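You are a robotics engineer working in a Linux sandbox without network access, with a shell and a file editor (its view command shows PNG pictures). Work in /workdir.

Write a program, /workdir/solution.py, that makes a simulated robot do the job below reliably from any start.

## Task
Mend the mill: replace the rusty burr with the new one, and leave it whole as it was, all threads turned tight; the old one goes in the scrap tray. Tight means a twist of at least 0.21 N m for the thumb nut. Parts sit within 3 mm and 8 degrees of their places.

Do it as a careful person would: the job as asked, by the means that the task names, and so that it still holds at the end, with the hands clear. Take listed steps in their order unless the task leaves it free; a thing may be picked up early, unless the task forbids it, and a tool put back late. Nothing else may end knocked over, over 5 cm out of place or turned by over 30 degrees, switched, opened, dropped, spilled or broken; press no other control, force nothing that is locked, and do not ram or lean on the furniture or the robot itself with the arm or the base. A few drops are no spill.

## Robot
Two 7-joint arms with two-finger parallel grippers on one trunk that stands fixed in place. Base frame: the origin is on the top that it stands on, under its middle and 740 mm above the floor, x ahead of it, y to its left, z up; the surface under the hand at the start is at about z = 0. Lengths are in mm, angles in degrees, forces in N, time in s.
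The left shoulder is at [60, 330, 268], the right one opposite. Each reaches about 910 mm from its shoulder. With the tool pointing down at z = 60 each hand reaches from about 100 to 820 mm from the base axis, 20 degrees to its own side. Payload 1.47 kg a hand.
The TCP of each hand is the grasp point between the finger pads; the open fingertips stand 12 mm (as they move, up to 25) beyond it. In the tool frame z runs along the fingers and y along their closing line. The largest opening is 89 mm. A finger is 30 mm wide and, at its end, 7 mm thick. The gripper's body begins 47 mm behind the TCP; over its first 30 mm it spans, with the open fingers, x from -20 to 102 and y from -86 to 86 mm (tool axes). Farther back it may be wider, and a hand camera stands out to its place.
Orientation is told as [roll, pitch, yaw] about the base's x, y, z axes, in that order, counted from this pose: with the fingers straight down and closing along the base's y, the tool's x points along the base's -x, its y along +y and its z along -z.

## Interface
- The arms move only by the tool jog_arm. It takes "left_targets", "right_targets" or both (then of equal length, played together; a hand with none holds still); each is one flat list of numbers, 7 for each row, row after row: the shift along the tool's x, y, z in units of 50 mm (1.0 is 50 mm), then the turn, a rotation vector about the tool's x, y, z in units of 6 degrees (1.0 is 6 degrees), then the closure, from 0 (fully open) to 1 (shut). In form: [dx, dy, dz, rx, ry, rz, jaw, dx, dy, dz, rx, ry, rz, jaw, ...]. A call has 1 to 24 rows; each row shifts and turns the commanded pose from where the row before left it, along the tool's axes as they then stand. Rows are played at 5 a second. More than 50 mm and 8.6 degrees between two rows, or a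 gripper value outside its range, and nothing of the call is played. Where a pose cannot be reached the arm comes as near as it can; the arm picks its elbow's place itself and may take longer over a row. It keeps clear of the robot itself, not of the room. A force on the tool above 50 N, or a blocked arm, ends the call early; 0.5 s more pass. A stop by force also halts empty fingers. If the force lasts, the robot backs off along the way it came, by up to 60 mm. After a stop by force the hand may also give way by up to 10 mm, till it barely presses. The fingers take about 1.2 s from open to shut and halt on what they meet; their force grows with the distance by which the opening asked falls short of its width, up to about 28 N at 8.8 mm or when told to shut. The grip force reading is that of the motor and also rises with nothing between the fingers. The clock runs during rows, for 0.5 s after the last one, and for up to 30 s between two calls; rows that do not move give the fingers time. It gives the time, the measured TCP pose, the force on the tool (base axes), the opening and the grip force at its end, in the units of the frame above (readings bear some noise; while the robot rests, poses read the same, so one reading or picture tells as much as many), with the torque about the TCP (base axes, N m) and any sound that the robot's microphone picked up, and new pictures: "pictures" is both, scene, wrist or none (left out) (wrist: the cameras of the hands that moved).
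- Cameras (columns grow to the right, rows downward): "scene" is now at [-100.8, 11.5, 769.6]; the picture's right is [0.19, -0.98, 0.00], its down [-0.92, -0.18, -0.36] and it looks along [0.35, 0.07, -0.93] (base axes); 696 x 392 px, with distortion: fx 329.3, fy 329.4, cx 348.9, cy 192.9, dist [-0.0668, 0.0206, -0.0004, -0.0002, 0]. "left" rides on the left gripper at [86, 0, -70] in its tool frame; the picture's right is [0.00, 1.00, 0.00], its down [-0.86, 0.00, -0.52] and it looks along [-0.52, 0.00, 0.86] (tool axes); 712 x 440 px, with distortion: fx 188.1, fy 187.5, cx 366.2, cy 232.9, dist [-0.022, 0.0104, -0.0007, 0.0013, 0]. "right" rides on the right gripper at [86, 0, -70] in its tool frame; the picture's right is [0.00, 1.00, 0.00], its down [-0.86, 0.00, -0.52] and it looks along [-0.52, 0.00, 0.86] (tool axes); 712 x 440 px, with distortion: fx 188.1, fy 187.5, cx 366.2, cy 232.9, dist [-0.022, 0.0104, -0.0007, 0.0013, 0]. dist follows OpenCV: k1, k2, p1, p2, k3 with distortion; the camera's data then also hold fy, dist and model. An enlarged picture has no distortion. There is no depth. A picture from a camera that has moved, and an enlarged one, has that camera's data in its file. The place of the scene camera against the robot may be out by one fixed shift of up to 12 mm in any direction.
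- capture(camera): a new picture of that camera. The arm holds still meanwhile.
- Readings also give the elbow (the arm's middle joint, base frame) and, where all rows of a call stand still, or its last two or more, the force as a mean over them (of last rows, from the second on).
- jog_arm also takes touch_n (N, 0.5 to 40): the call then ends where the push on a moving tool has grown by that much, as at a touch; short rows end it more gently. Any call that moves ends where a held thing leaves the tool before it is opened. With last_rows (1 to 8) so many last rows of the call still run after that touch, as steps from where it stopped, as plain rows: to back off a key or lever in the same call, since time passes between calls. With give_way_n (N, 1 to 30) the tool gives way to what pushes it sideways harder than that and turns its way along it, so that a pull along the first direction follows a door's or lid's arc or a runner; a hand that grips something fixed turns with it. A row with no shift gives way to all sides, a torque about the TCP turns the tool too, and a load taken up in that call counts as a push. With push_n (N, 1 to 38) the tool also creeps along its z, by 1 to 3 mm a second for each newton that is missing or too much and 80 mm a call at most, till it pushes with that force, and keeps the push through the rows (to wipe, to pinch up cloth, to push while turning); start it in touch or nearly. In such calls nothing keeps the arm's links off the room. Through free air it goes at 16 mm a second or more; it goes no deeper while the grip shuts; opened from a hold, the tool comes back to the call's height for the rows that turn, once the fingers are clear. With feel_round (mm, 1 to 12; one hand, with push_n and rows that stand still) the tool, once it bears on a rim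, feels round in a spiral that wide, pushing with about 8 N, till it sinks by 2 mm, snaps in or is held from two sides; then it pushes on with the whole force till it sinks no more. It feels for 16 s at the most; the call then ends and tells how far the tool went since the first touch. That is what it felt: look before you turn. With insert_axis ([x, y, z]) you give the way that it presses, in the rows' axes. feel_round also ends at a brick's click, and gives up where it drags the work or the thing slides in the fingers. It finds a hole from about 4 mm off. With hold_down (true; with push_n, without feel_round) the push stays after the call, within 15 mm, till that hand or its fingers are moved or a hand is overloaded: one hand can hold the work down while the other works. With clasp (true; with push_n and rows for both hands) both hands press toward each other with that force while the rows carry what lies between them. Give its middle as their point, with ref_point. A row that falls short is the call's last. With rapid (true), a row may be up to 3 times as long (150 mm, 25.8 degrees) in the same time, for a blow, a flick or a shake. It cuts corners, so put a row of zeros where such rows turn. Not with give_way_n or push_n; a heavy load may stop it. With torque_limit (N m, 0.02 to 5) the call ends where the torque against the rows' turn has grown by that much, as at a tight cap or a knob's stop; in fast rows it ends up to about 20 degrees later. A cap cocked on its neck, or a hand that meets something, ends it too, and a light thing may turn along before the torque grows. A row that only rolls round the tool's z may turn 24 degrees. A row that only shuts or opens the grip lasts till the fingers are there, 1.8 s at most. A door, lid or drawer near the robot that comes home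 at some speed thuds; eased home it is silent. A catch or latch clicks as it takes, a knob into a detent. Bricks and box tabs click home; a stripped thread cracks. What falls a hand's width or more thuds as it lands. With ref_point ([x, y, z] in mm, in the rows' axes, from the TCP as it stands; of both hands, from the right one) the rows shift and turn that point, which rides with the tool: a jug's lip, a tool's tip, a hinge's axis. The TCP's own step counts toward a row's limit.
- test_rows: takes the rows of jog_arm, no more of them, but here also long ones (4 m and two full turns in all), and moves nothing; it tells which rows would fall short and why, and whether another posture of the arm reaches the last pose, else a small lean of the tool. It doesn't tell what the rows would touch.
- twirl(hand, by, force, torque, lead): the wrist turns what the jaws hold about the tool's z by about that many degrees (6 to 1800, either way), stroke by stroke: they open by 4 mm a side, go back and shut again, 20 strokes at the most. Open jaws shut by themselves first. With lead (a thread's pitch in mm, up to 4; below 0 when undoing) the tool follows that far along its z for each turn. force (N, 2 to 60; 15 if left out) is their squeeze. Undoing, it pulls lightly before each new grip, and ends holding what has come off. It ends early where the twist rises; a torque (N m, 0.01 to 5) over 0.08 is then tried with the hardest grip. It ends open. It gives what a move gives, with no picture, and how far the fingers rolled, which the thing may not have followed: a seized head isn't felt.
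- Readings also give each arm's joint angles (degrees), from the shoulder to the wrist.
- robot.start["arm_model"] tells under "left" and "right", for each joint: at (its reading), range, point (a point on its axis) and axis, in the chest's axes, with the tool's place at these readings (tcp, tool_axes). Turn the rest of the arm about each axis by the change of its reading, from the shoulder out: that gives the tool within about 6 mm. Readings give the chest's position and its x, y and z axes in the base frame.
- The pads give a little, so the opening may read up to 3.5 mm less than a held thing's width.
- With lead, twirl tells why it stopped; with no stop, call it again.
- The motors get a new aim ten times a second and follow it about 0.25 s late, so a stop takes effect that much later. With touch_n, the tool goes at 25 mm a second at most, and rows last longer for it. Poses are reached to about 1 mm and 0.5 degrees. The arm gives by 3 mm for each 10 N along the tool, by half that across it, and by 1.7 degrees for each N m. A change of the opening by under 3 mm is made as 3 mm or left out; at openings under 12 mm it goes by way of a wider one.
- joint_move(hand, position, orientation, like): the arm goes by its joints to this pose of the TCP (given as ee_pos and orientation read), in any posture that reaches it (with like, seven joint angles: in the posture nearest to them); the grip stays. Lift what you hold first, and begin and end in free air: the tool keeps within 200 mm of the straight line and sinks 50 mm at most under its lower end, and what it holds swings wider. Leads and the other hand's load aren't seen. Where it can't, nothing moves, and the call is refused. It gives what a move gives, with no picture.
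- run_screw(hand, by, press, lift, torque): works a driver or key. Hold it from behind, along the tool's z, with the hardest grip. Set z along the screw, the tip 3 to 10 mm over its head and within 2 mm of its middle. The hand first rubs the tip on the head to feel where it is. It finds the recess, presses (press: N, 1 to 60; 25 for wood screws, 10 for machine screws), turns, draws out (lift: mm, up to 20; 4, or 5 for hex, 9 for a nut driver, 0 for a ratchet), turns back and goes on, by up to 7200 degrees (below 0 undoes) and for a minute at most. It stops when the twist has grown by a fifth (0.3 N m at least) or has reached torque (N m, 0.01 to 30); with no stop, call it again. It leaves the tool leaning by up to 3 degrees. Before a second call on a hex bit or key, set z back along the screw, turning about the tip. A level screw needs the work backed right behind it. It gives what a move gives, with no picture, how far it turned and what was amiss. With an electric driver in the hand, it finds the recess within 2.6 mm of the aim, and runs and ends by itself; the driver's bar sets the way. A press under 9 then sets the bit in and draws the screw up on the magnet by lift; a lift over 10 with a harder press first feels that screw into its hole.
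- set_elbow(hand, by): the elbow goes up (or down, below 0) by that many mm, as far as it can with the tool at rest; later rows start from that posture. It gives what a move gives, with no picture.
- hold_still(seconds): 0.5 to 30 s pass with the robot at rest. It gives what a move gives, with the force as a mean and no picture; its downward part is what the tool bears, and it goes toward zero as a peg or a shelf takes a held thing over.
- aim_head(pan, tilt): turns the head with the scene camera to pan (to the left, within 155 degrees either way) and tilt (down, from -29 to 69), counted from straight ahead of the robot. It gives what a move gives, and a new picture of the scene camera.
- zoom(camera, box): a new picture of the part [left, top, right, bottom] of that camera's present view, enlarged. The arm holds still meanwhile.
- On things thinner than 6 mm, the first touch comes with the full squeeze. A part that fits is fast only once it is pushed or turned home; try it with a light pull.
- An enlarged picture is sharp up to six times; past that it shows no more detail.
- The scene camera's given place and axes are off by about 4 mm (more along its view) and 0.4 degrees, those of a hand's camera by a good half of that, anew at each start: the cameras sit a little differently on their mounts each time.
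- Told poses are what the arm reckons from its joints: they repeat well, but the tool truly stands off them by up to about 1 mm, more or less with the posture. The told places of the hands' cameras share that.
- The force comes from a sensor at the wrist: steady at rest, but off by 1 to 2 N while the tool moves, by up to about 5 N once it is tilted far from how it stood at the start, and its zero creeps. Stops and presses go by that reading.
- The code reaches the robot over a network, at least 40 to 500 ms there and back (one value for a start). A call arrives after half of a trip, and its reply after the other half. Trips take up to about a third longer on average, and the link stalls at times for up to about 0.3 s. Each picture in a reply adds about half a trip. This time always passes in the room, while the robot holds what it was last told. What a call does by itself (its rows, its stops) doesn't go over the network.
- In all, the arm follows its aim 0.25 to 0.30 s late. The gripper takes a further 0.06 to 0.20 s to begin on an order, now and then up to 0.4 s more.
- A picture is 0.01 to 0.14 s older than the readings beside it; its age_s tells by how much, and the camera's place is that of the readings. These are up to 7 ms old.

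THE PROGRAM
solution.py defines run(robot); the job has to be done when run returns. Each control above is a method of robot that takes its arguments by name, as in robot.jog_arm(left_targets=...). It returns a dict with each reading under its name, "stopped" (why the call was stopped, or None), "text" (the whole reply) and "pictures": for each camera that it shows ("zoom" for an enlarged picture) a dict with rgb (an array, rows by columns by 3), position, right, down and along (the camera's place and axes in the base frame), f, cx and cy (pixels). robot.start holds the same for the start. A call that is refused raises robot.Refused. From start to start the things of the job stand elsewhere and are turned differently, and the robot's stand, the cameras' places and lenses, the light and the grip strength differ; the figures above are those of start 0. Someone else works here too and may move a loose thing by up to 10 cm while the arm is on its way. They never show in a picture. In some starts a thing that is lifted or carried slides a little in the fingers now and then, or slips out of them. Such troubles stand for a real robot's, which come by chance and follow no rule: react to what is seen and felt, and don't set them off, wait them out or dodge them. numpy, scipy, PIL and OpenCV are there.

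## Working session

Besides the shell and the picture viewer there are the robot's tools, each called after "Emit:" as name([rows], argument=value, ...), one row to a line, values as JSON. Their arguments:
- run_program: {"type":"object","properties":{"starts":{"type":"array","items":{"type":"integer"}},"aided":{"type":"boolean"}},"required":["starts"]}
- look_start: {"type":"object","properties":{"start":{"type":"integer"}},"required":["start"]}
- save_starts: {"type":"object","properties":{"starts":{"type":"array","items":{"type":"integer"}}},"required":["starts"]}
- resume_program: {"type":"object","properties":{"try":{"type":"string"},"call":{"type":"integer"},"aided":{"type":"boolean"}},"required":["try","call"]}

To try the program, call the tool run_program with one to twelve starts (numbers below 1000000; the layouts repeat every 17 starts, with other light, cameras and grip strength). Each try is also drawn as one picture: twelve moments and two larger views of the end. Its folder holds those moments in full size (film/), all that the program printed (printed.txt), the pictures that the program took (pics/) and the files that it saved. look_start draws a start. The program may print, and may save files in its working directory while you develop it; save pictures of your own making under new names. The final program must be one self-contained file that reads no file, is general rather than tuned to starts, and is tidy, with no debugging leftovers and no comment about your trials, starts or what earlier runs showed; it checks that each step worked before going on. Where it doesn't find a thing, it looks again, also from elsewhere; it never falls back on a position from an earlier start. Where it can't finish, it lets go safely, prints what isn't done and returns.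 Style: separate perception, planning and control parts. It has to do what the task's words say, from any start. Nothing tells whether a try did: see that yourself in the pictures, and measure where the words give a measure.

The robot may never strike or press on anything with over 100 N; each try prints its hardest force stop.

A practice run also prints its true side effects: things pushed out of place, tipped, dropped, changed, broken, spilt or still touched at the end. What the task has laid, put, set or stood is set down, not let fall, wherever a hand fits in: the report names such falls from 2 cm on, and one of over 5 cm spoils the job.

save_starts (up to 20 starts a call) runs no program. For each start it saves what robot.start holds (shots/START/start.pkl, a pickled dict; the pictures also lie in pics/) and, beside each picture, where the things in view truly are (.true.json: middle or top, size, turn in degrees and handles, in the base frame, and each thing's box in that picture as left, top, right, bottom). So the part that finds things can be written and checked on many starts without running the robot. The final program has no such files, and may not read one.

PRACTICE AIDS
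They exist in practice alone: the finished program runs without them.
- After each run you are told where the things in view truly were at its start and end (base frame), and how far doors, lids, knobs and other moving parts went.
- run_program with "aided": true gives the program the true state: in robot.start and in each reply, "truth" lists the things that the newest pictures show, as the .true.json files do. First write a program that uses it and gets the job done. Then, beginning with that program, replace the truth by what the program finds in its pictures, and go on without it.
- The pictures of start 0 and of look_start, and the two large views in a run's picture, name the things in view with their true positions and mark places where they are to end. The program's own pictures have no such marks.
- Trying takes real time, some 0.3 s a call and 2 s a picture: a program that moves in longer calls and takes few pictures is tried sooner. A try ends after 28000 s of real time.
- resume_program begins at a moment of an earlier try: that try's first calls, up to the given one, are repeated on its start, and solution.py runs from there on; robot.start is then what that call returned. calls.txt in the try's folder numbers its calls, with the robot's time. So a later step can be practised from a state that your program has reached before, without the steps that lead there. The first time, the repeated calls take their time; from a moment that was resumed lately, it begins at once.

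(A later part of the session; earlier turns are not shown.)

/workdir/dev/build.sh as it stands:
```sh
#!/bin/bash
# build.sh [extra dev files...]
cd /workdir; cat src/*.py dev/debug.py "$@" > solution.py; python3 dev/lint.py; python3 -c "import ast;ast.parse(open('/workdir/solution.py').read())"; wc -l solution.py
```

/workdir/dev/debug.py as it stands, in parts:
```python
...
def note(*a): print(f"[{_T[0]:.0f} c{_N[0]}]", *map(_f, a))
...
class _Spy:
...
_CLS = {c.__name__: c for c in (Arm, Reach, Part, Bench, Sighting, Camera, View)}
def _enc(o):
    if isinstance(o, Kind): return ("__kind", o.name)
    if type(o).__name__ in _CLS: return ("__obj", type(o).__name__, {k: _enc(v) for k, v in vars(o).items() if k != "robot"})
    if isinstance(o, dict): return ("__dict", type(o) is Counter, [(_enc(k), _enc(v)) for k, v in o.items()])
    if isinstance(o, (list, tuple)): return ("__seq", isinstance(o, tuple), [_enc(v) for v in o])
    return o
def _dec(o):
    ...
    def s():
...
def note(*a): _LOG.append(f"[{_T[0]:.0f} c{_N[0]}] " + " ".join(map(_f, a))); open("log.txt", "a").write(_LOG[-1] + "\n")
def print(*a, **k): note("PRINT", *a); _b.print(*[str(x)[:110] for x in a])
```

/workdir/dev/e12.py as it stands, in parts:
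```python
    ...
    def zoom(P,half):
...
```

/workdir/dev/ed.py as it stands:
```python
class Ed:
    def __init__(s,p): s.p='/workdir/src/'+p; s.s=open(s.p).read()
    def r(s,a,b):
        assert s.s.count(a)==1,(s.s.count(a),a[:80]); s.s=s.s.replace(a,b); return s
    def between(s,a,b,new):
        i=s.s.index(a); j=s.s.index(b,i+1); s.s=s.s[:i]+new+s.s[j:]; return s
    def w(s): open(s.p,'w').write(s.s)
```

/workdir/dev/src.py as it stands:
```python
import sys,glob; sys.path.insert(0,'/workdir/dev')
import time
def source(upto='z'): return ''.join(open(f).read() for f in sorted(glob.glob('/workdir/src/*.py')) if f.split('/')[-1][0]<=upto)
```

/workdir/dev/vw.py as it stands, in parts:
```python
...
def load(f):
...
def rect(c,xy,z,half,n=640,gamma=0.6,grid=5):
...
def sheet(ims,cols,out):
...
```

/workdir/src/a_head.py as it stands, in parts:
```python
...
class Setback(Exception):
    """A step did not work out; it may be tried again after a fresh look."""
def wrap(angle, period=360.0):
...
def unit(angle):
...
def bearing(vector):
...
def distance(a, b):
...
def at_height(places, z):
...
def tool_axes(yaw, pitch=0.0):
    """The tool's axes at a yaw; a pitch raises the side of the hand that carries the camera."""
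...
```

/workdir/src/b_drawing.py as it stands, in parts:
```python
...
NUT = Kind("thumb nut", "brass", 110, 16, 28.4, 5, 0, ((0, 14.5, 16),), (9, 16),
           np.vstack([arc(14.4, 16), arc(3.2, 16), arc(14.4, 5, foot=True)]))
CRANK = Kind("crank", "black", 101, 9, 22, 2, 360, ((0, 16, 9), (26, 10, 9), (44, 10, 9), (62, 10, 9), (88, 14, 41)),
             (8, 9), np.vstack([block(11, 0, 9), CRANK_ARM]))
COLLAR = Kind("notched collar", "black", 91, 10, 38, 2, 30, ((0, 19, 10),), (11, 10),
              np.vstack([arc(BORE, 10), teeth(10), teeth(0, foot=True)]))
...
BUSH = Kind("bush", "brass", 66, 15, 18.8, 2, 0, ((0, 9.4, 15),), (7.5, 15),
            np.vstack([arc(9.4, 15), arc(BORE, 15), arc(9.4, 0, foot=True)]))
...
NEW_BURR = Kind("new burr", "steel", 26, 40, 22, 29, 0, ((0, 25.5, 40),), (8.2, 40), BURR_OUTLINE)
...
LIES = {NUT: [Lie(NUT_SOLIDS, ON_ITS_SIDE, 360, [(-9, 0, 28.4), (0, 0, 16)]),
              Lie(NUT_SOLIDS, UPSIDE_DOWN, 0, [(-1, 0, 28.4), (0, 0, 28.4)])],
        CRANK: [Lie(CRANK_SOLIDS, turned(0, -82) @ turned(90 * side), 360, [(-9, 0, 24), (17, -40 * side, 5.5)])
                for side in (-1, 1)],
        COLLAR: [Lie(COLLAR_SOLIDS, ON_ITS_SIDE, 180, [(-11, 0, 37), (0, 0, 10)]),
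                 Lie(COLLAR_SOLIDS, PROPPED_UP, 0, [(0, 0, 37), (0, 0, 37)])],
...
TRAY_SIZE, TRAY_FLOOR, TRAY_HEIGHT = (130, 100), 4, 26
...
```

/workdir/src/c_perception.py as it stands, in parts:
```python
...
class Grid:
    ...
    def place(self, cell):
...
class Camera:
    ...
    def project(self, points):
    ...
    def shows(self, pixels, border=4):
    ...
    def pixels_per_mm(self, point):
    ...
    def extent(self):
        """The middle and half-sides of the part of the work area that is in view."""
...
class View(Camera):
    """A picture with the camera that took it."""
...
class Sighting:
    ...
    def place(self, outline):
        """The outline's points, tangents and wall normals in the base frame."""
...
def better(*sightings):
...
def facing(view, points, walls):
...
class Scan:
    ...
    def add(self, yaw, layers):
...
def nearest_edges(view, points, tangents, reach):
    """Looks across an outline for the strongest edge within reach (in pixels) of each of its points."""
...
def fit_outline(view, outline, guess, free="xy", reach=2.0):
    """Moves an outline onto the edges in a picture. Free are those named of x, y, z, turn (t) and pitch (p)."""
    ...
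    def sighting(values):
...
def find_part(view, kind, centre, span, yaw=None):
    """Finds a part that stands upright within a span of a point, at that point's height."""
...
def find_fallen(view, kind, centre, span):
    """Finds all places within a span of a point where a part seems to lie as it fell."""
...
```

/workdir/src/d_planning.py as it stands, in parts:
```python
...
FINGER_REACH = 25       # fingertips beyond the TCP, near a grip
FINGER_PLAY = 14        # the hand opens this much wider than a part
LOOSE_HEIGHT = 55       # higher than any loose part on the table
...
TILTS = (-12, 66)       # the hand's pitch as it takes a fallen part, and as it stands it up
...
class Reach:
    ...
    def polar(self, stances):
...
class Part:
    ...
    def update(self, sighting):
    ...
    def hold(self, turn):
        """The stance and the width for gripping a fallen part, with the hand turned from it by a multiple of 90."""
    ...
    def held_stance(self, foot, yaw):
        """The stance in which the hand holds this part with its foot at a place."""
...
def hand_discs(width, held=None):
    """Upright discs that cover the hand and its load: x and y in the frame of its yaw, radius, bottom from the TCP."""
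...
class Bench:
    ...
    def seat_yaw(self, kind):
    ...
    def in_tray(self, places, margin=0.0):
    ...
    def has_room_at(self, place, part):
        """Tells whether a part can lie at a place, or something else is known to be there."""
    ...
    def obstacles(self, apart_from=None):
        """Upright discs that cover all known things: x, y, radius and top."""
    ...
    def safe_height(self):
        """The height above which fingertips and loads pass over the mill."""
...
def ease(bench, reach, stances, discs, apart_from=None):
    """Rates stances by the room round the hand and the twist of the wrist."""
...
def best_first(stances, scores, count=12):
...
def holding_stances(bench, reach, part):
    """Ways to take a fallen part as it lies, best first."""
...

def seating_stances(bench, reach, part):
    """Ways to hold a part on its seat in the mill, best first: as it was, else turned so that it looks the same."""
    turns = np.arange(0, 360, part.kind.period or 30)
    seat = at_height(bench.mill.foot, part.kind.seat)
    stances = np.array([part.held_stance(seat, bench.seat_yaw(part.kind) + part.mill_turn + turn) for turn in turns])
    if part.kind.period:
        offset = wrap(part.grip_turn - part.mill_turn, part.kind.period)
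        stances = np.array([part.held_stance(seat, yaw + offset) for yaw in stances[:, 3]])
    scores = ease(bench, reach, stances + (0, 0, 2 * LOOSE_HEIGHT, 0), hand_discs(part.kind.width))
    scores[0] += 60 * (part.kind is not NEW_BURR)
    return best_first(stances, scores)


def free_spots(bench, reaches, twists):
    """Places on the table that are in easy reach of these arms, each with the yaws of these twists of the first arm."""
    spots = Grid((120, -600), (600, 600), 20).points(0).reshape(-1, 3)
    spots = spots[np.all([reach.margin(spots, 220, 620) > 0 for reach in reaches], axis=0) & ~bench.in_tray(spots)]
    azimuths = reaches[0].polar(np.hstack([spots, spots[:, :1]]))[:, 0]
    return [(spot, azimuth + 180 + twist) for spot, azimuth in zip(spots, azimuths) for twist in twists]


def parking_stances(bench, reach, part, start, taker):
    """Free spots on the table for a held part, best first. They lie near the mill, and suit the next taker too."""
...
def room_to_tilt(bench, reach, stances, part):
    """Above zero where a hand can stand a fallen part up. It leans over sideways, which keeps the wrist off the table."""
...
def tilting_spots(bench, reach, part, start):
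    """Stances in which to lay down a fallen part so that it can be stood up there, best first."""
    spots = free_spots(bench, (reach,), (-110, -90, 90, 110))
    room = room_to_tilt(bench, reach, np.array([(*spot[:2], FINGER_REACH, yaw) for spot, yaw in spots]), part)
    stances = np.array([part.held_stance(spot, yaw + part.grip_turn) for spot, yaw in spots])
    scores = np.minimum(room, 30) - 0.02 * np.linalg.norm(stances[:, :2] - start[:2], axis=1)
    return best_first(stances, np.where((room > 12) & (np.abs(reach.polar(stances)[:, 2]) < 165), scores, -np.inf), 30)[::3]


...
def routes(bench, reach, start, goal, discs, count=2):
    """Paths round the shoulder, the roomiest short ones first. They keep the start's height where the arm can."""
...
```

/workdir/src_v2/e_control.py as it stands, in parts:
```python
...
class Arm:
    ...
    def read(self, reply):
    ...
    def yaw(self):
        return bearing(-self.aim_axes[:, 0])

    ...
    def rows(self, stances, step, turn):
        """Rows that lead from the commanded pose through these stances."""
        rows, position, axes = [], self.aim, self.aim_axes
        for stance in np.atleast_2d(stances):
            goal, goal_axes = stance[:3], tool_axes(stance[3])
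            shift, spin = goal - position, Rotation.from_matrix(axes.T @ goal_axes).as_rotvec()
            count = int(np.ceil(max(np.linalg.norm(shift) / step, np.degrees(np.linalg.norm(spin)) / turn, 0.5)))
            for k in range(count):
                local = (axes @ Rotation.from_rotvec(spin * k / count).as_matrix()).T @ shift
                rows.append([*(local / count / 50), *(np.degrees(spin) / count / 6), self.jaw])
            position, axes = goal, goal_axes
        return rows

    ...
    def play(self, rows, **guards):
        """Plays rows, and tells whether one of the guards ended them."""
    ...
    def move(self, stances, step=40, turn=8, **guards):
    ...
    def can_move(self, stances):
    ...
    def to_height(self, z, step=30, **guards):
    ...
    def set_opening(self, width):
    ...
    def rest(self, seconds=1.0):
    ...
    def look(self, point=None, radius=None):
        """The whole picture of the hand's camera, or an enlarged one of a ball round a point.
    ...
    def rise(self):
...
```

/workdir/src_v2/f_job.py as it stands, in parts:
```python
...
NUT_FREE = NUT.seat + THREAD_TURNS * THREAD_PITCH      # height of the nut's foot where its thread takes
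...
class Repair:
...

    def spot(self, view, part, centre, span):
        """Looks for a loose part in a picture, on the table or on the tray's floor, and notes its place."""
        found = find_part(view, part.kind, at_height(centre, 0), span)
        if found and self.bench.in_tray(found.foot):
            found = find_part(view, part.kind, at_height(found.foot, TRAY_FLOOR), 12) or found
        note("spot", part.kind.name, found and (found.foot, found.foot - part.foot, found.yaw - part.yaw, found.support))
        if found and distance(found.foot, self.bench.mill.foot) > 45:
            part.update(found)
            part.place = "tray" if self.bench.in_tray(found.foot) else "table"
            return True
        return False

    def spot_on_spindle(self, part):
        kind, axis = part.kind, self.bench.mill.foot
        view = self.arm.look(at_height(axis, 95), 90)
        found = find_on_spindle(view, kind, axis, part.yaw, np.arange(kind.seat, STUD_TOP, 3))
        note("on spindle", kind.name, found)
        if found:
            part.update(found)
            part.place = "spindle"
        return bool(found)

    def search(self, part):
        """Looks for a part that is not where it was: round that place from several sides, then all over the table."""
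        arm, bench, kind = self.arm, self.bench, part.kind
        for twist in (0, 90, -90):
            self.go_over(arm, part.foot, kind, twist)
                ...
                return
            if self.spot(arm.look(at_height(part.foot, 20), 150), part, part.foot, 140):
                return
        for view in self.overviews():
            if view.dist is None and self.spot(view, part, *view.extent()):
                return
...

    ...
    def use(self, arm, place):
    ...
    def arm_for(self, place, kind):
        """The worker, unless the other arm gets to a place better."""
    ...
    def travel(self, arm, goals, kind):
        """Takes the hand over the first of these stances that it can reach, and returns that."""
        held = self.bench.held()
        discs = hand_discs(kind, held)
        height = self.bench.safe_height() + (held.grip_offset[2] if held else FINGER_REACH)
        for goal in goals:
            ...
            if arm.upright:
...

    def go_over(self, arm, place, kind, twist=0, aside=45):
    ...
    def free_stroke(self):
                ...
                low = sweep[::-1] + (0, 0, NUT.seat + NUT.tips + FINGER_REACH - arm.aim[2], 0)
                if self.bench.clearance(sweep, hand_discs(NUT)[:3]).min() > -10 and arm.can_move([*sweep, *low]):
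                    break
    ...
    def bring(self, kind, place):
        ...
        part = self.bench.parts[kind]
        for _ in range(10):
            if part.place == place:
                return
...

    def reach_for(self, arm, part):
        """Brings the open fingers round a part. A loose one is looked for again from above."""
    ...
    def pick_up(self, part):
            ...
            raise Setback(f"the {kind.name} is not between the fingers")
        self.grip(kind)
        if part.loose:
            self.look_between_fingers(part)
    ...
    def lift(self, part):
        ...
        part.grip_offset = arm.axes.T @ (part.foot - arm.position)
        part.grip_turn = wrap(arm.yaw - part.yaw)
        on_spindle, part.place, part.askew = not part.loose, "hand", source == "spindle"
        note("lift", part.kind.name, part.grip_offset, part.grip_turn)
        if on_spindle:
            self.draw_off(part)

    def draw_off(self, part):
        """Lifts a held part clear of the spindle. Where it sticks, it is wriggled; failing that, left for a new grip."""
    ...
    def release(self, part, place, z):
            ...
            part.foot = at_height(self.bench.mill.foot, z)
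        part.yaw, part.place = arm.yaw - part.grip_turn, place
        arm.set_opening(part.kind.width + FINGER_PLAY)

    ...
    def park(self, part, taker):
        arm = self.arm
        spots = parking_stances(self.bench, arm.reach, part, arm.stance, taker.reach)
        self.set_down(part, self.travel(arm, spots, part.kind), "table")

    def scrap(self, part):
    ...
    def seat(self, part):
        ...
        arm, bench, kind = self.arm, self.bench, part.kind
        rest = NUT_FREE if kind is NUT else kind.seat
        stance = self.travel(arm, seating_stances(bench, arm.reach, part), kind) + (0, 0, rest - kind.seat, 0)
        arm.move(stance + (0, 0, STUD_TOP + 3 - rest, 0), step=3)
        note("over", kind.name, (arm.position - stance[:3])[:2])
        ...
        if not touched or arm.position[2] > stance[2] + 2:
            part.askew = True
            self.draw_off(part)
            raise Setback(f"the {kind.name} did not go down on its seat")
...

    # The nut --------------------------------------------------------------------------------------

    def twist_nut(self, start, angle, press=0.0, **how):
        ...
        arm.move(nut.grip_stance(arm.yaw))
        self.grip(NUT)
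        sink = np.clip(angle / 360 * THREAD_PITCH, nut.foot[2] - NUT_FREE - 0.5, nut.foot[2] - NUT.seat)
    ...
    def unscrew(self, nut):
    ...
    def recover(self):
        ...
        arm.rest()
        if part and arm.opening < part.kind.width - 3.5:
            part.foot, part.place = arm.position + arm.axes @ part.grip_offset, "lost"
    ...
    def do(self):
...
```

```bash
cd /workdir; python3 - <<'P'
import sys; sys.path.insert(0,'dev')
from ed import Ed
e=Ed('d_planning.py')
e.between('def seating_stances','def free_spots','''def seating_stances(bench, reach, part):
    """Ways to hold a part on its seat in the mill, best first: as it came off, else turned so that it looks the same."""
    turns = part.grip_turn + np.arange(0, 360, part.kind.period or 30)
    seat = at_height(bench.mill.foot, part.kind.seat)
    stances = np.array([part.held_stance(seat, bench.seat_yaw(part.kind) + turn) for turn in turns])
    scores = ease(bench, reach, stances + (0, 0, 2 * LOOSE_HEIGHT, 0), hand_discs(part.kind.width))
    return best_first(stances, scores + 60 * (np.abs(wrap(turns - part.mill_turn)) < 15) * (part.kind is not NEW_BURR))


''')
e.r('''    scores = np.minimum(room, 30) - 0.02 * np.linalg.norm(stances[:, :2] - start[:2], axis=1)
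    return best_first(stances, np.where((room > 12) & (np.abs(reach.polar(stances)[:, 2]) < 165), scores, -np.inf), 30)[::3]
''','''    scores = np.minimum(room, ease(bench, reach, stances, hand_discs(part.grip_width, part)))
    way = np.linalg.norm(stances[:, :2] - start[:2], axis=1)
    return best_first(stances, np.where(scores > 10, scores - 0.03 * way, -np.inf), 30)[::3]
''')
e.w()

e=Ed('e_control.py')
e.r("return bearing(-self.aim_axes[:, 0])","return wrap(bearing(self.aim_axes[:, 1]) - 90)")
e.r("goal, goal_axes = stance[:3], tool_axes(stance[3])","goal, goal_axes = np.array(stance[:3]), tool_axes(*stance[3:])")
e.r("for stance in np.atleast_2d(stances):","for stance in stances if np.ndim(stances[0]) else [stances]:")
e.w()

e=Ed('f_job.py')
e.between('    def spot(self','    def spot_on_spindle','''    def spot(self, view, part, centre, span, fallen=False):
        """Looks for a loose part in a picture, on the table or on the tray's floor, and notes its place.

        It has to stand upright, unless it may have fallen.
        """
        bench = self.bench
        found = find_part(view, part.kind, at_height(centre, 0), span)
        if found and bench.in_tray(found.foot):
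            found = find_part(view, part.kind, at_height(found.foot, TRAY_FLOOR), 12) or found
        if found and distance(found.foot, bench.mill.foot) < 45:
            found = None
        if fallen and not found:
            found = better(*(sighting for sighting in find_fallen(view, part.kind, at_height(centre, 0), span)
                             if bench.has_room_at(sighting.foot, part)))
        note("spot", part.kind.name, found and (found.foot, found.foot - part.foot, found.yaw, found.support, found.lie and LIES[part.kind].index(found.lie)))
        if found:
            part.update(found)
            part.place = "tray" if bench.in_tray(found.foot) else "table"
        return bool(found)

''')
e.r("if self.spot(arm.look(at_height(part.foot, 20), 150), part, part.foot, 140):","if self.spot(arm.look(at_height(part.foot, 20), 150), part, part.foot, 140, fallen=True):")
e.r("if view.dist is None and self.spot(view, part, *view.extent()):","if view.dist is None and self.spot(view, part, *view.extent(), fallen=True):")
e.r("discs = hand_discs(kind, held)","discs = hand_discs(kind.width, held)")
e.r("hand_discs(NUT)[:3]","hand_discs(NUT.width)[:3]")
e.between('        for _ in range(10):\n            if part.place == place','    def reach_for','''        for _ in range(20):
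            if part.place == "lost":
                self.search(part)
            elif part.lie:
                self.stand_up(part)
            elif part.place == place:
                return
            elif part.place == "mill" and kind is NUT:
                self.unscrew(part)
            elif part.place != "hand":
                self.pick_up(part)
            elif place == "mill" and self.arm is self.worker and not part.askew:
                self.seat(part)
            elif place == "tray" and self.arm is self.arm_for(self.bench.tray.foot, kind):
                self.scrap(part)
            else:
                self.park(part, self.arm_for(self.bench.tray.foot, kind) if place == "tray" else self.worker)
        raise Setback(f"the {kind.name} does not get to its place")

    def grip(self, part, width=None):
        part.grip_width = width or part.kind.width
        self.arm.set_opening(0)
        if abs(self.arm.opening - part.grip_width) > 2 + bool(part.lie):
            raise Setback(f"the fingers did not meet the {part.kind.name}")

''')
e.r('''        self.grip(kind)
        if part.loose:''','''        self.grip(part)
        if part.loose:''')
e.r('''            self.grip(kind)
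            arm.roll''','''            self.grip(part)
            arm.roll''')
e.r("self.grip(NUT)","self.grip(nut)")
e.r('''        part.grip_turn = wrap(arm.yaw - part.yaw)
''','''        part.grip_turn = wrap(arm.yaw - part.yaw)
        if source == "mill":
            part.mill_turn = part.grip_turn
''')
e.r('''        part.yaw, part.place = arm.yaw - part.grip_turn, place
        arm.set_opening(part.kind.width + FINGER_PLAY)''','''        part.yaw, part.place = arm.yaw - part.grip_turn, place
        arm.set_opening(part.grip_width + FINGER_PLAY)''')
e.r('''        spots = parking_stances(self.bench, arm.reach, part, arm.stance, taker.reach)
''','''        spots = (tilting_spots(self.bench, arm.reach, part, arm.stance) if part.lie else
                 parking_stances(self.bench, arm.reach, part, arm.stance, taker.reach))
''')
e.r('''        rest = NUT_FREE if kind is NUT else kind.seat
''','''        rest = NUT_FREE if kind is NUT else kind.seat
        part.askew = True       # so that a second try begins with a new grip
''')
e.r('''            part.askew = True
            self.draw_off(part)''','''            self.draw_off(part)''')
e.r("arm.opening < part.kind.width - 3.5","arm.opening < part.grip_width - 3.5")
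e.r('''    # The nut ---''','''    # Fallen parts ---------------------------------------------------------------------------------

    def stand_up(self, part):
        """Tips a fallen part a quarter turn towards upright. Where there is no room for that, moves it into the open."""
        bench, kind = self.bench, part.kind
        if part.place == "hand":
            return self.park(part, self.arm)
        arm = self.arm_for(part.foot, kind)
        self.go_over(arm, part.foot, kind)
        if not self.spot(arm.look(at_height(part.foot, 15), 110), part, part.foot, 60, fallen=True):
            part.place = "lost"
        elif part.lie:
            stance, _ = part.hold(0)
            if part.lie.tipped and room_to_tilt(bench, arm.reach, stance, part) > 0:
                self.tip(arm, part, self.travel(arm, [stance], kind))
            else:
                self.take_fallen(part, self.travel(arm, holding_stances(bench, arm.reach, part), kind))

    def take_fallen(self, part, stance):
        """Grips a fallen part from over a stance. The fingers may stop a little high, on what it lies against."""
        arm = self.arm
        _, width = part.hold(stance[3] - part.yaw)
        arm.set_opening(width + FINGER_PLAY)
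        part.place = "lost"
        if arm.move([*stance[:2], LOOSE_HEIGHT + FINGER_REACH, *stance[3:]], touch_n=12) or arm.move(stance, step=5, touch_n=4):
            if arm.position[2] > stance[2] + 10:
                raise Setback(f"the fingers touched something over the {part.kind.name}")
            arm.move([*arm.aim + (0, 0, 2), *stance[3:]])
        self.grip(part, width)
        part.place = "table"
        self.lift(part)

    def tip(self, arm, part, stance):
        """Takes a fallen part, leans the hand over, and lets the part settle on the table."""
        x, y, z, yaw = stance
        first, last = TILTS
        taken, set_down = [x, y, z + 2, yaw, first], [x, y, z - 8, yaw, last]
        lifted, leaning = ([x, y, LOOSE_HEIGHT + FINGER_REACH, yaw, pitch] for pitch in TILTS)
        if not arm.can_move([taken, lifted, leaning, set_down]):
            self.bench.avoided.append((x, y, 10, LOOSE_HEIGHT))
            raise Setback(f"the {arm.side} hand cannot lean over here")
        self.take_fallen(part, taken)
        arm.move([lifted, leaning], step=10, turn=4)
        note("leaning", arm.joints, arm.position, arm.opening)
        touched = arm.move(set_down, step=4, touch_n=4)
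        note("tipped", touched, arm.joints, arm.position, arm.force)
        self.release(part, "lost", 0)
        arm.move(leaning, step=10)
        arm.rise()

    # The nut ---''')
e.w()
P
cat > dev/h_tip.py <<'P'
def wrist(arm):
    r = arm.reach; m = r.model
    points = np.array([*m["point"], m["tcp"]], float); axes = np.array(m["axis"], float)
    for i, change in enumerate(np.radians(np.subtract(arm.joints, m["at"]))):
        turn = Rotation.from_rotvec(axes[i] * change / np.linalg.norm(axes[i])).as_matrix().T
        points[i + 1:] = (points[i + 1:] - points[i]) @ turn + points[i]; axes[i + 1:] = axes[i + 1:] @ turn
    return points[[3, 5, 6]] + r.chest
_rel = Repair.release
def rel(self, part, place, z):
    if place == "lost":
        note("wrist", *wrist(self.arm)); self.robot.aim_head(pan=float(np.clip(bearing(self.arm.position + (100, 0, 0)), -60, 60)), tilt=69); self.robot.capture(camera=self.arm.side)
    _rel(self, part, place, z)
Repair.release = rel
_park = Repair.park
_dropped = set()
def drop(self, part, taker=None):
    if part.kind in _dropped or part.kind not in DROPS: return _park(self, part, taker)
    _dropped.add(part.kind)
    arm = self.arm
    goal = parking_stances(self.bench, arm.reach, part, arm.stance, arm.reach)[0]
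    h = self.bench.safe_height() + part.grip_offset[2]
    arm.to_height(h); self.use(arm, goal)
    path = routes(self.bench, arm.reach, arm.stance, np.array([*goal[:2], h, goal[3]]), hand_discs(part.kind.width, part))[0]
    rows = arm.rows(path, 28, 8); arm.jaw = 1 - (part.kind.width + 10) / 88.8
    k = 1 + (int(self.robot.start["right_ee_pos"][0]) + len(part.kind.name)) % 4
    for r in rows[-k:]: r[6] = arm.jaw
    try: arm.play(rows)
    except Setback: pass
    arm.rest(2)
    part.foot, part.place = arm.position + arm.axes @ part.grip_offset, "lost"
    note("DROPPED", part.kind.name, part.foot)
Repair.park = drop
DROPS = (NUT, CRANK, COLLAR, BUSH)
def run(robot):
    job = Repair(_Spy(robot)); job.steps = job.steps[:7]; job.do()
P
sed -i 's/^def _enc(o):/_LIES = [l for ls in LIES.values() for l in ls]\ndef _enc(o):\n    if isinstance(o, Lie): return ("__lie", _LIES.index(o))/; s/^    if o\[0\] == "__kind".*/&\n    if o[0] == "__lie": return _LIES[o[1]]/' dev/debug.py
dev/build.sh dev/h_tip.py | grep -v "unused local"
```

```text
unused top: ['CRANK_SOLIDS', 'restored', 'true']
unused methods: []
1757 solution.py
```

```bash
cd /workdir; python3 - <<'P'
import sys; sys.path.insert(0,'dev')
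from ed import Ed
Ed('f_job.py').r("self.bench.avoided.append((x, y, 10, LOOSE_HEIGHT))","self.bench.avoided.append((*(stance[:2] + 130 * unit(yaw)), 10, LOOSE_HEIGHT))").w()
P
dev/build.sh dev/h_tip.py | grep -v "unused local"
```

```text
unused top: ['CRANK_SOLIDS', 'restored', 'true']
unused methods: []
1757 solution.py
```

Emit:
run_program(starts=[0,2,12], aided=true)

```text
start 0: the program ran to its end; ended at 243 s after 161 calls; force stops 0; side effects: chakki crank is still touched; picture: runs/035_start0/film.png
truly, at the start (base frame, mm): new burr middle [105.0, -14.0, 20.0], turned -28.0 degrees; brass hopper middle [212.0, -100.0, 68.0], turned -90.0 degrees; notched collar middle [212.0, -100.0, 96.0], turned -90.0 degrees; mill crank middle [212.0, -145.0, 121.0], turned -90.0 degrees; thumb nut middle [212.0, -100.0, 118.0], turned -90.0 degrees; rusty burr middle [212.0, -100.0, 46.0], turned -90.0 degrees; scrap tray top [247.0, 167.0, 4.0], turned 88.0 degrees; leaflet middle [512.0, -68.0, 133.0], turned -92.0 degrees; scrap tray middle [247.0, 167.0, 13.0], turned 88.0 degrees
truly, at the end (base frame, mm): new burr middle [105.0, -14.0, 20.0], turned -28.0 degrees; brass bush middle [212.0, -100.0, 74.0], turned -90.0 degrees; brass hopper middle [212.0, -100.0, 68.0], turned -90.0 degrees; notched collar middle [212.0, -100.0, 96.0], turned -90.0 degrees; mill crank middle [293.0, -170.0, 13.0], turned -161.0 degrees; thumb nut middle [291.0, 8.0, 8.0], turned 87.0 degrees; rusty burr middle [212.0, -100.0, 46.0], turned -90.0 degrees; scrap tray top [247.0, 167.0, 4.0], turned 88.0 degrees; leaflet middle [512.0, -68.0, 133.0], turned -92.0 degrees; scrap tray middle [247.0, 167.0, 13.0], turned 88.0 degrees
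Setback: the right hand finds no way to its place for the crank
Setback: the right hand finds no way to its place for the crank
Setback: the right hand finds no way to its place for the crank
Setback: the right hand finds no way to its place for the crank
Setback: the right hand finds no way to its place for the crank
Setback: the right hand finds no way to its place for the crank
Setback: the right hand finds no way to its place for the crank
Setback: the right hand finds no way to its place for the crank
Setback: the right hand finds no way to its place for the crank
Setback: the right hand finds no way to its place for the crank
Setback: the right hand finds no way to its place for the crank
Setback: the right hand finds no way to its place for the crank
Setback: the right hand finds no way to its place for the crank
Setback: the right hand finds no way to its place for the crank
Setback: the right hand finds no way to its place for the crank
Setback: the right hand finds no way to its place for the crank
Not done: take off the crank; take off the notched collar; take off the hopper; take off the bush

start 2: the program ran to its end; ended at 386 s after 219 calls; force stops 0; side effects: none; picture: runs/035_start2/film.png
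truly, at the start (base frame, mm): new burr middle [268.0, 41.0, 20.0], turned 11.0 degrees; brass hopper middle [212.0, -100.0, 68.0], turned -90.0 degrees; notched collar middle [212.0, -100.0, 96.0], turned -90.0 degrees; mill crank middle [212.0, -145.0, 121.0], turned -90.0 degrees; thumb nut middle [212.0, -100.0, 118.0], turned -90.0 degrees; rusty burr middle [212.0, -100.0, 46.0], turned -90.0 degrees; scrap tray top [254.0, 323.0, 4.0], turned 141.0 degrees; leaflet middle [512.0, 31.0, 133.0], turned -75.0 degrees
truly, at the end (base frame, mm): new burr middle [268.0, 41.0, 20.0], turned 11.0 degrees; brass bush middle [136.0, 82.0, 8.0], turned -155.0 degrees; brass hopper middle [279.0, -340.0, 24.0], turned 177.0 degrees; notched collar middle [208.0, 115.0, 5.0], turned 174.0 degrees; mill crank middle [344.0, -202.0, 21.0], turned -92.0 degrees; thumb nut middle [270.0, -138.0, 9.0], turned 173.0 degrees; rusty burr middle [212.0, -100.0, 46.0], turned -90.0 degrees; scrap tray top [254.0, 323.0, 4.0], turned 141.0 degrees
Setback: the fingers did not meet the notched collar
The mill is mended.

start 12: the program ran to its end; ended at 363 s after 208 calls; force stops 0; side effects: chakki bush is still touched; chakki collar was dropped, not set down; chakki crank was dropped, not set down; chakki nut was dropped, not set down; picture: runs/035_start12/film.png
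truly, at the start (base frame, mm): new burr middle [200.0, -107.0, 20.0], turned 157.0 degrees; brass bush middle [262.0, -250.0, 74.0], turned -90.0 degrees; brass hopper middle [262.0, -250.0, 68.0], turned -90.0 degrees; notched collar middle [262.0, -250.0, 96.0], turned -90.0 degrees; mill crank middle [262.0, -295.0, 121.0], turned -90.0 degrees; thumb nut middle [262.0, -250.0, 118.0], turned -90.0 degrees; rusty burr middle [262.0, -250.0, 46.0], turned -90.0 degrees; scrap tray top [209.0, 107.0, 4.0], turned -62.0 degrees; leaflet middle [597.0, -162.0, 133.0], turned -91.0 degrees; scrap tray middle [209.0, 107.0, 13.0], turned -62.0 degrees
truly, at the end (base frame, mm): new burr middle [200.0, -107.0, 20.0], turned 157.0 degrees; brass bush middle [376.0, -509.0, 9.0], turned 106.0 degrees; brass hopper middle [320.0, -41.0, 24.0], turned -132.0 degrees; notched collar middle [282.0, -425.0, 5.0], turned -137.0 degrees; mill crank middle [419.0, -334.0, 21.0], turned 116.0 degrees; thumb nut middle [349.0, -156.0, 8.0], turned 66.0 degrees; rusty burr middle [262.0, -250.0, 46.0], turned -90.0 degrees; scrap tray top [209.0, 107.0, 4.0], turned -62.0 degrees; leaflet middle [597.0, -162.0, 133.0], turned -91.0 degrees
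Setback: the right hand finds no way to its place for the bush
Setback: the right hand finds no way to its place for the bush
Setback: the right hand finds no way to its place for the bush
Setback: the right hand finds no way to its place for the bush
Setback: the right hand finds no way to its place for the bush
Setback: the right hand finds no way to its place for the bush
Setback: the right hand finds no way to its place for the bush
Setback: the right hand finds no way to its place for the bush
Setback: the right hand finds no way to its place for the bush
Setback: the right hand finds no way to its place for the bush
Setback: the right hand finds no way to its place for the bush
Setback: the right hand finds no way to its place for the bush
Setback: the right hand finds no way to its place for the bush
Setback: the right hand finds no way to its place for the bush
Setback: the right hand finds no way to its place for the bush
Setback: the right hand finds no way to its place for the bush
Not done: take off the bush
```

```bash
cd /workdir; for s in 0 2 12; do echo == $s; grep -v "twist\|PRINT\|thud" runs/035_start$s/log.txt | tail -n +6 | cut -c1-220 | awk '!seen[substr($0,index($0,"]"))]++'; done
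```

```text
== 0
[160 c112] lift thumb nut [ 0.21 -0.19 33.1 ] 81.51
[169 c116] DROPPED thumb nut [301.1   19.36 156.6 ]
[173 c122] spot thumb nut ([290.43   8.64   0.  ] [ -10.67  -10.72 -156.6 ] 0.00 0.83 None)
[173 c122] == next: take off the crank
[181 c128] lift crank [-0.9 -0.2 27.2] 0.00
[192 c132] DROPPED crank [ 279.31 -260.03  134.9 ]
[196 c137] spot crank ([ 251.91 -185.43    0.  ] [ -27.4   74.6 -134.9] 110.00 0.81 1)
[202 c141] spot crank ([ 251.11 -184.43    0.  ] [-0.8  1.   0. ] 110.00 0.63 1)
[219 c147] lift crank [-9.21 -0.03 27.57] 0.00
== 2
[190 c112] lift thumb nut [-0.1  -0.13 34.  ] 81.40
[201 c116] DROPPED thumb nut [ 320.59 -239.57  157.5 ]
[206 c122] spot thumb nut ([ 267.39 -133.77    0.  ] [ -53.2  105.8 -157.5] 0.00 0.75 1)
[211 c126] spot thumb nut ([ 271.52 -137.81    0.  ] [ 4.13 -4.05  0.  ] 0.00 0.64 None)
[211 c126] == next: take off the crank
[221 c132] lift crank [ 0.84  0.09 26.2 ] 0.00
[232 c136] DROPPED crank [ 279.17 -259.51  135.5 ]
[237 c141] spot crank ([ 345.62 -156.52    0.  ] [  66.45  102.99 -135.5 ] 268.44 0.70 None)
[237 c141] == next: take off the notched collar
[252 c147] lift notched collar [-0.28 -0.62 27.1 ] -30.00
[264 c152] DROPPED notched collar [140.31  99.73 134.7 ]
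[272 c158] spot notched collar ([147.71  97.53   0.  ] [   7.4   -2.2 -134.7] 0.00 0.82 1)
[276 c163] spot notched collar ([148.11  97.33   0.  ] [ 0.4 -0.2  0. ] 0.00 0.85 1)
[305 c179] spot notched collar ([208.31 115.53   0.  ] [60.2 18.2  0. ] 0.00 0.81 1)
[313 c183] spot notched collar ([208.31 115.62   0.  ] [-0.    0.09  0.  ] 9.08 0.57 None)
[313 c183] == next: take off the hopper
[324 c189] lift hopper [ 0.21  0.24 63.2 ] 0.00
[341 c196] set down hopper [ 279.8  -339.75   63.2   177.37] True 0.30
[343 c197] == next: take off the bush
[358 c204] lift bush [-1.01 -0.49 28.2 ] -30.00
[372 c209] DROPPED bush [120.79 100.46 135.3 ]
[382 c216] spot bush ([136.54  83.28   0.  ] [  15.75  -17.18 -135.3 ] 0.00 0.79 None)
[382 c216] == next: end
== 12
[188 c112] lift thumb nut [ 0.58  0.45 34.  ] 46.28
[198 c116] DROPPED thumb nut [ 360.16 -140.11  157.5 ]
[203 c122] spot thumb nut ([ 348.95 -155.36    0.  ] [ -11.21  -15.25 -157.5 ] 0.00 0.77 None)
[203 c122] == next: take off the crank
[213 c128] lift crank [-0.53 -0.45 27.1 ] 0.00
[224 c132] DROPPED crank [ 338.94 -400.29  135.  ]
[228 c137] spot crank ([ 438.83 -374.3     0.  ] [  99.9    25.99 -135.  ] 115.92 0.91 None)
[228 c137] == next: take off the notched collar
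[243 c143] lift notched collar [-0.27 -0.68 27.4 ] -60.00
[254 c147] DROPPED notched collar [ 279.63 -420.53  135.6 ]
[259 c153] spot notched collar ([ 282.96 -424.96    0.  ] [   3.32   -4.43 -135.6 ] 13.03 0.69 None)
[259 c153] == next: take off the hopper
[272 c159] lift hopper [ 0.24 -0.12 62.9 ] 0.00
[288 c166] set down hopper [319.93 -40.26  62.9  228.14] True -0.20
[290 c167] == next: take off the bush
[302 c174] lift bush [ 0.05  0.01 28.3 ] -60.00
[315 c178] DROPPED bush [ 359.42 -460.18  135.9 ]
[320 c184] spot bush ([ 375.22 -507.98    0.  ] [  15.8  -47.8 -135.9] 12.00 0.89 0)
[323 c188] spot bush ([ 375.62 -508.78    0.  ] [ 0.4 -0.8  0. ] 16.00 0.90 0)
[336 c194] lift bush [ 0.47  0.3  27.2 ] -90.00
```

```bash
cd /workdir/dev; cat > st.py <<'P'
from src import *
import pickle
exec(source('f')+open('/workdir/dev/debug.py').read().split('import builtins')[0])
def state(f): return _dec(pickle.load(open(f,'rb')))
P
cat > t11.py <<'P'
exec(open('st.py').read())
from vw import load, sheet
ims=[]
for f in ['035_start0/state_122.pkl','035_start12/state_167.pkl']:
    st=state('/workdir/runs/'+f); b=st['bench']
    im=np.stack([np.clip(b.open_space,0,255),(b.open_space>0)*90,(b.open_space>0)*90],-1).astype(np.uint8)
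    im=cv2.resize(im,None,fx=3,fy=3,interpolation=cv2.INTER_NEAREST)
    for x,y,r,t in b.obstacles(): cv2.circle(im,(int((y+750)*.6),int((x+150)*.6)),int(r*.6),(255,255,255),1)
    ims.append(im[::-1,::-1].copy())
for f,c in [('035_start2/pics',(148,97)),('035_start12/pics',(282,-425))]:
    for g in sorted(glob.glob('/workdir/runs/'+f+'/*zoom.png')):
        if int(g[-12:-9])<150: continue
        v=View(load(g)); 
        if not v.shows(v.project([*c,0]),30): continue
        fits=[fit_outline(v,COLLAR.outline,Sighting(at_height(c,0),y),'xyt') for y in range(0,30,5)]; s=better(*fits)
        print(g[-30:],s.support,v.pixels_per_mm(s.foot))
        if s.support<0.3: continue
        P,T,W=s.place(COLLAR.outline); sh=facing(v,P,W); px=v.project(P); ctr=v.project(s.foot+(0,0,5)); k=int(220/v.pixels_per_mm(s.foot)/25)
        M=np.float32([[k,0,220-k*ctr[0]],[0,k,300-k*ctr[1]]]); im=cv2.warpAffine((255*(v.rgb/255)**.6).astype(np.uint8),M,(440,600),flags=cv2.INTER_CUBIC)
        e,a,fd=nearest_edges(v,P,T,2.0); ok=fd&(np.abs(np.sum((px-e)*a,1))<max(.35*v.pixels_per_mm(s.foot),.6))
        for p,o in zip(px[sh],ok[sh]): cv2.circle(im,tuple(int(q) for q in M@[*p,1]),2,(0,255,0) if o else (255,0,0),-1)
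        ims.append(im)
sheet([ims[0],ims[1],np.hstack(ims[2:4]),np.hstack(ims[4:6])],2,'/tmp/m.png')
P
python3 t11.py
```

```text
s/035_start2/pics/192_zoom.png 0.45535714285714285 1.3253573286986478
s/035_start2/pics/197_zoom.png 0.509090909090909 1.874715930747604
s/035_start2/pics/215_zoom.png 0.0 1.3437433337911404
s/035_start2/pics/219_zoom.png 0.0 1.7213136739212935
s/035_start2/pics/256_zoom.png 0.13333333333333333 1.2879846806600679
/035_start12/pics/167_zoom.png 0.0 1.201580708147047
/035_start12/pics/185_zoom.png 0.6986301369863014 1.3453394946172932
/035_start12/pics/220_zoom.png 0.6652173913043479 1.110933386926163
/035_start12/pics/224_zoom.png 0.7155172413793104 1.4357334957127101
```

View /tmp/m.png

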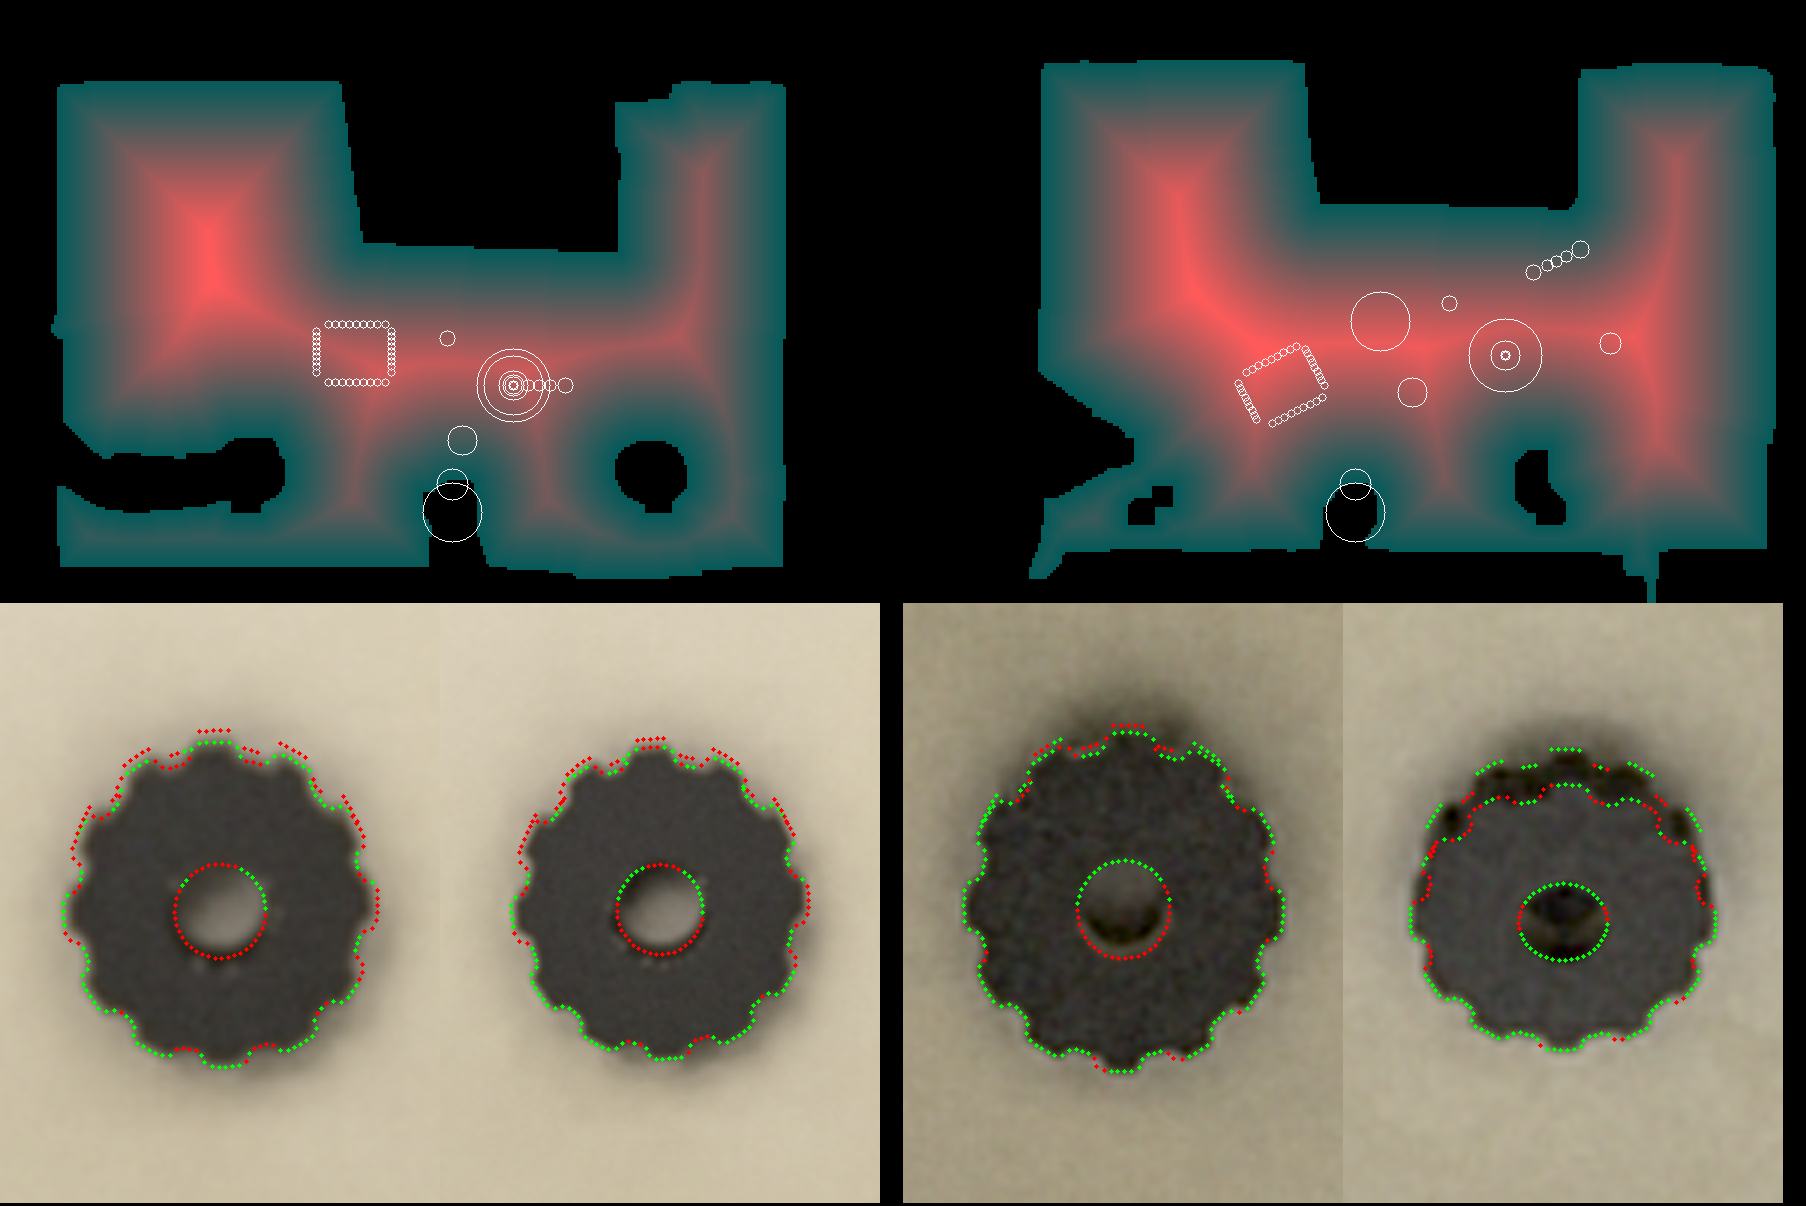

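```bash
cd /workdir/dev; cat > t12.py <<'P'
from vw import *
L=[('035_start2/pics/197',(148,97)),('035_start2/pics/219',(208,115)),('035_start12/pics/185',(282,-425)),('034_start0/pics/186',(223,-5)),('034_start4/pics/190',(310,-113)),('034_start6/pics/185',(401,-320)),('034_start7/pics/185',(312,-119)),('034_start2/pics/250',(343,-227))]
ims=[rect(load(f'/workdir/runs/{f}_zoom.png'),c,10,26,460,0.45,grid=100) for f,c in L]
sheet(ims,4,'/tmp/m.png')
P
python3 t12.py; grep -n "collar" ../runs/033_start1[01]/log.txt | grep "spot\|between" | cut -c1-200; sed -n 160,180p ../runs/035_start2/calls.txt | cut -c1-150
```

```text
../runs/033_start10/log.txt:60:[435 c285] spot notched collar ([ 160.69 -540.11    0.  ] [ 0.65 -1.08  0.  ] -178.75 0.70)
../runs/033_start10/log.txt:61:[444 c291] between notched collar ([-0.77 -0.24  0.01] -180.44 0.85)
../runs/033_start10/log.txt:62:[447 c294] between notched collar ([ 0.08 -0.21  0.  ] -179.88 0.84)
../runs/033_start11/log.txt:64:[478 c315] spot notched collar ([ 220.9  -138.16    0.  ] [0.72 1.46 0.  ] -148.70 0.62)
../runs/033_start11/log.txt:65:[487 c321] between notched collar ([ 0.69  0.44 -0.  ] -150.62 0.80)
../runs/033_start11/log.txt:66:[490 c324] between notched collar ([ 0.06 -0.97  0.  ] -150.15 0.83)
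160 274.1 s test_rows
161 275.2 s jog_arm
162 276.5 s hold_still
163 276.9 s zoom
164 278.6 s joint_move
165 278.9 s test_rows
166 281.8 s jog_arm
167 283.1 s jog_arm
168 287.2 s jog_arm
169 290.4 s jog_arm
170 292.2 s jog_arm
171 294.1 s hold_still
172 295.8 s jog_arm
173 297.8 s jog_arm
174 299.7 s jog_arm
175 300.0 s test_rows
176 302.9 s jog_arm
177 304.1 s jog_arm
178 305.4 s hold_still
179 305.8 s zoom
180 306.7 s test_rows
```

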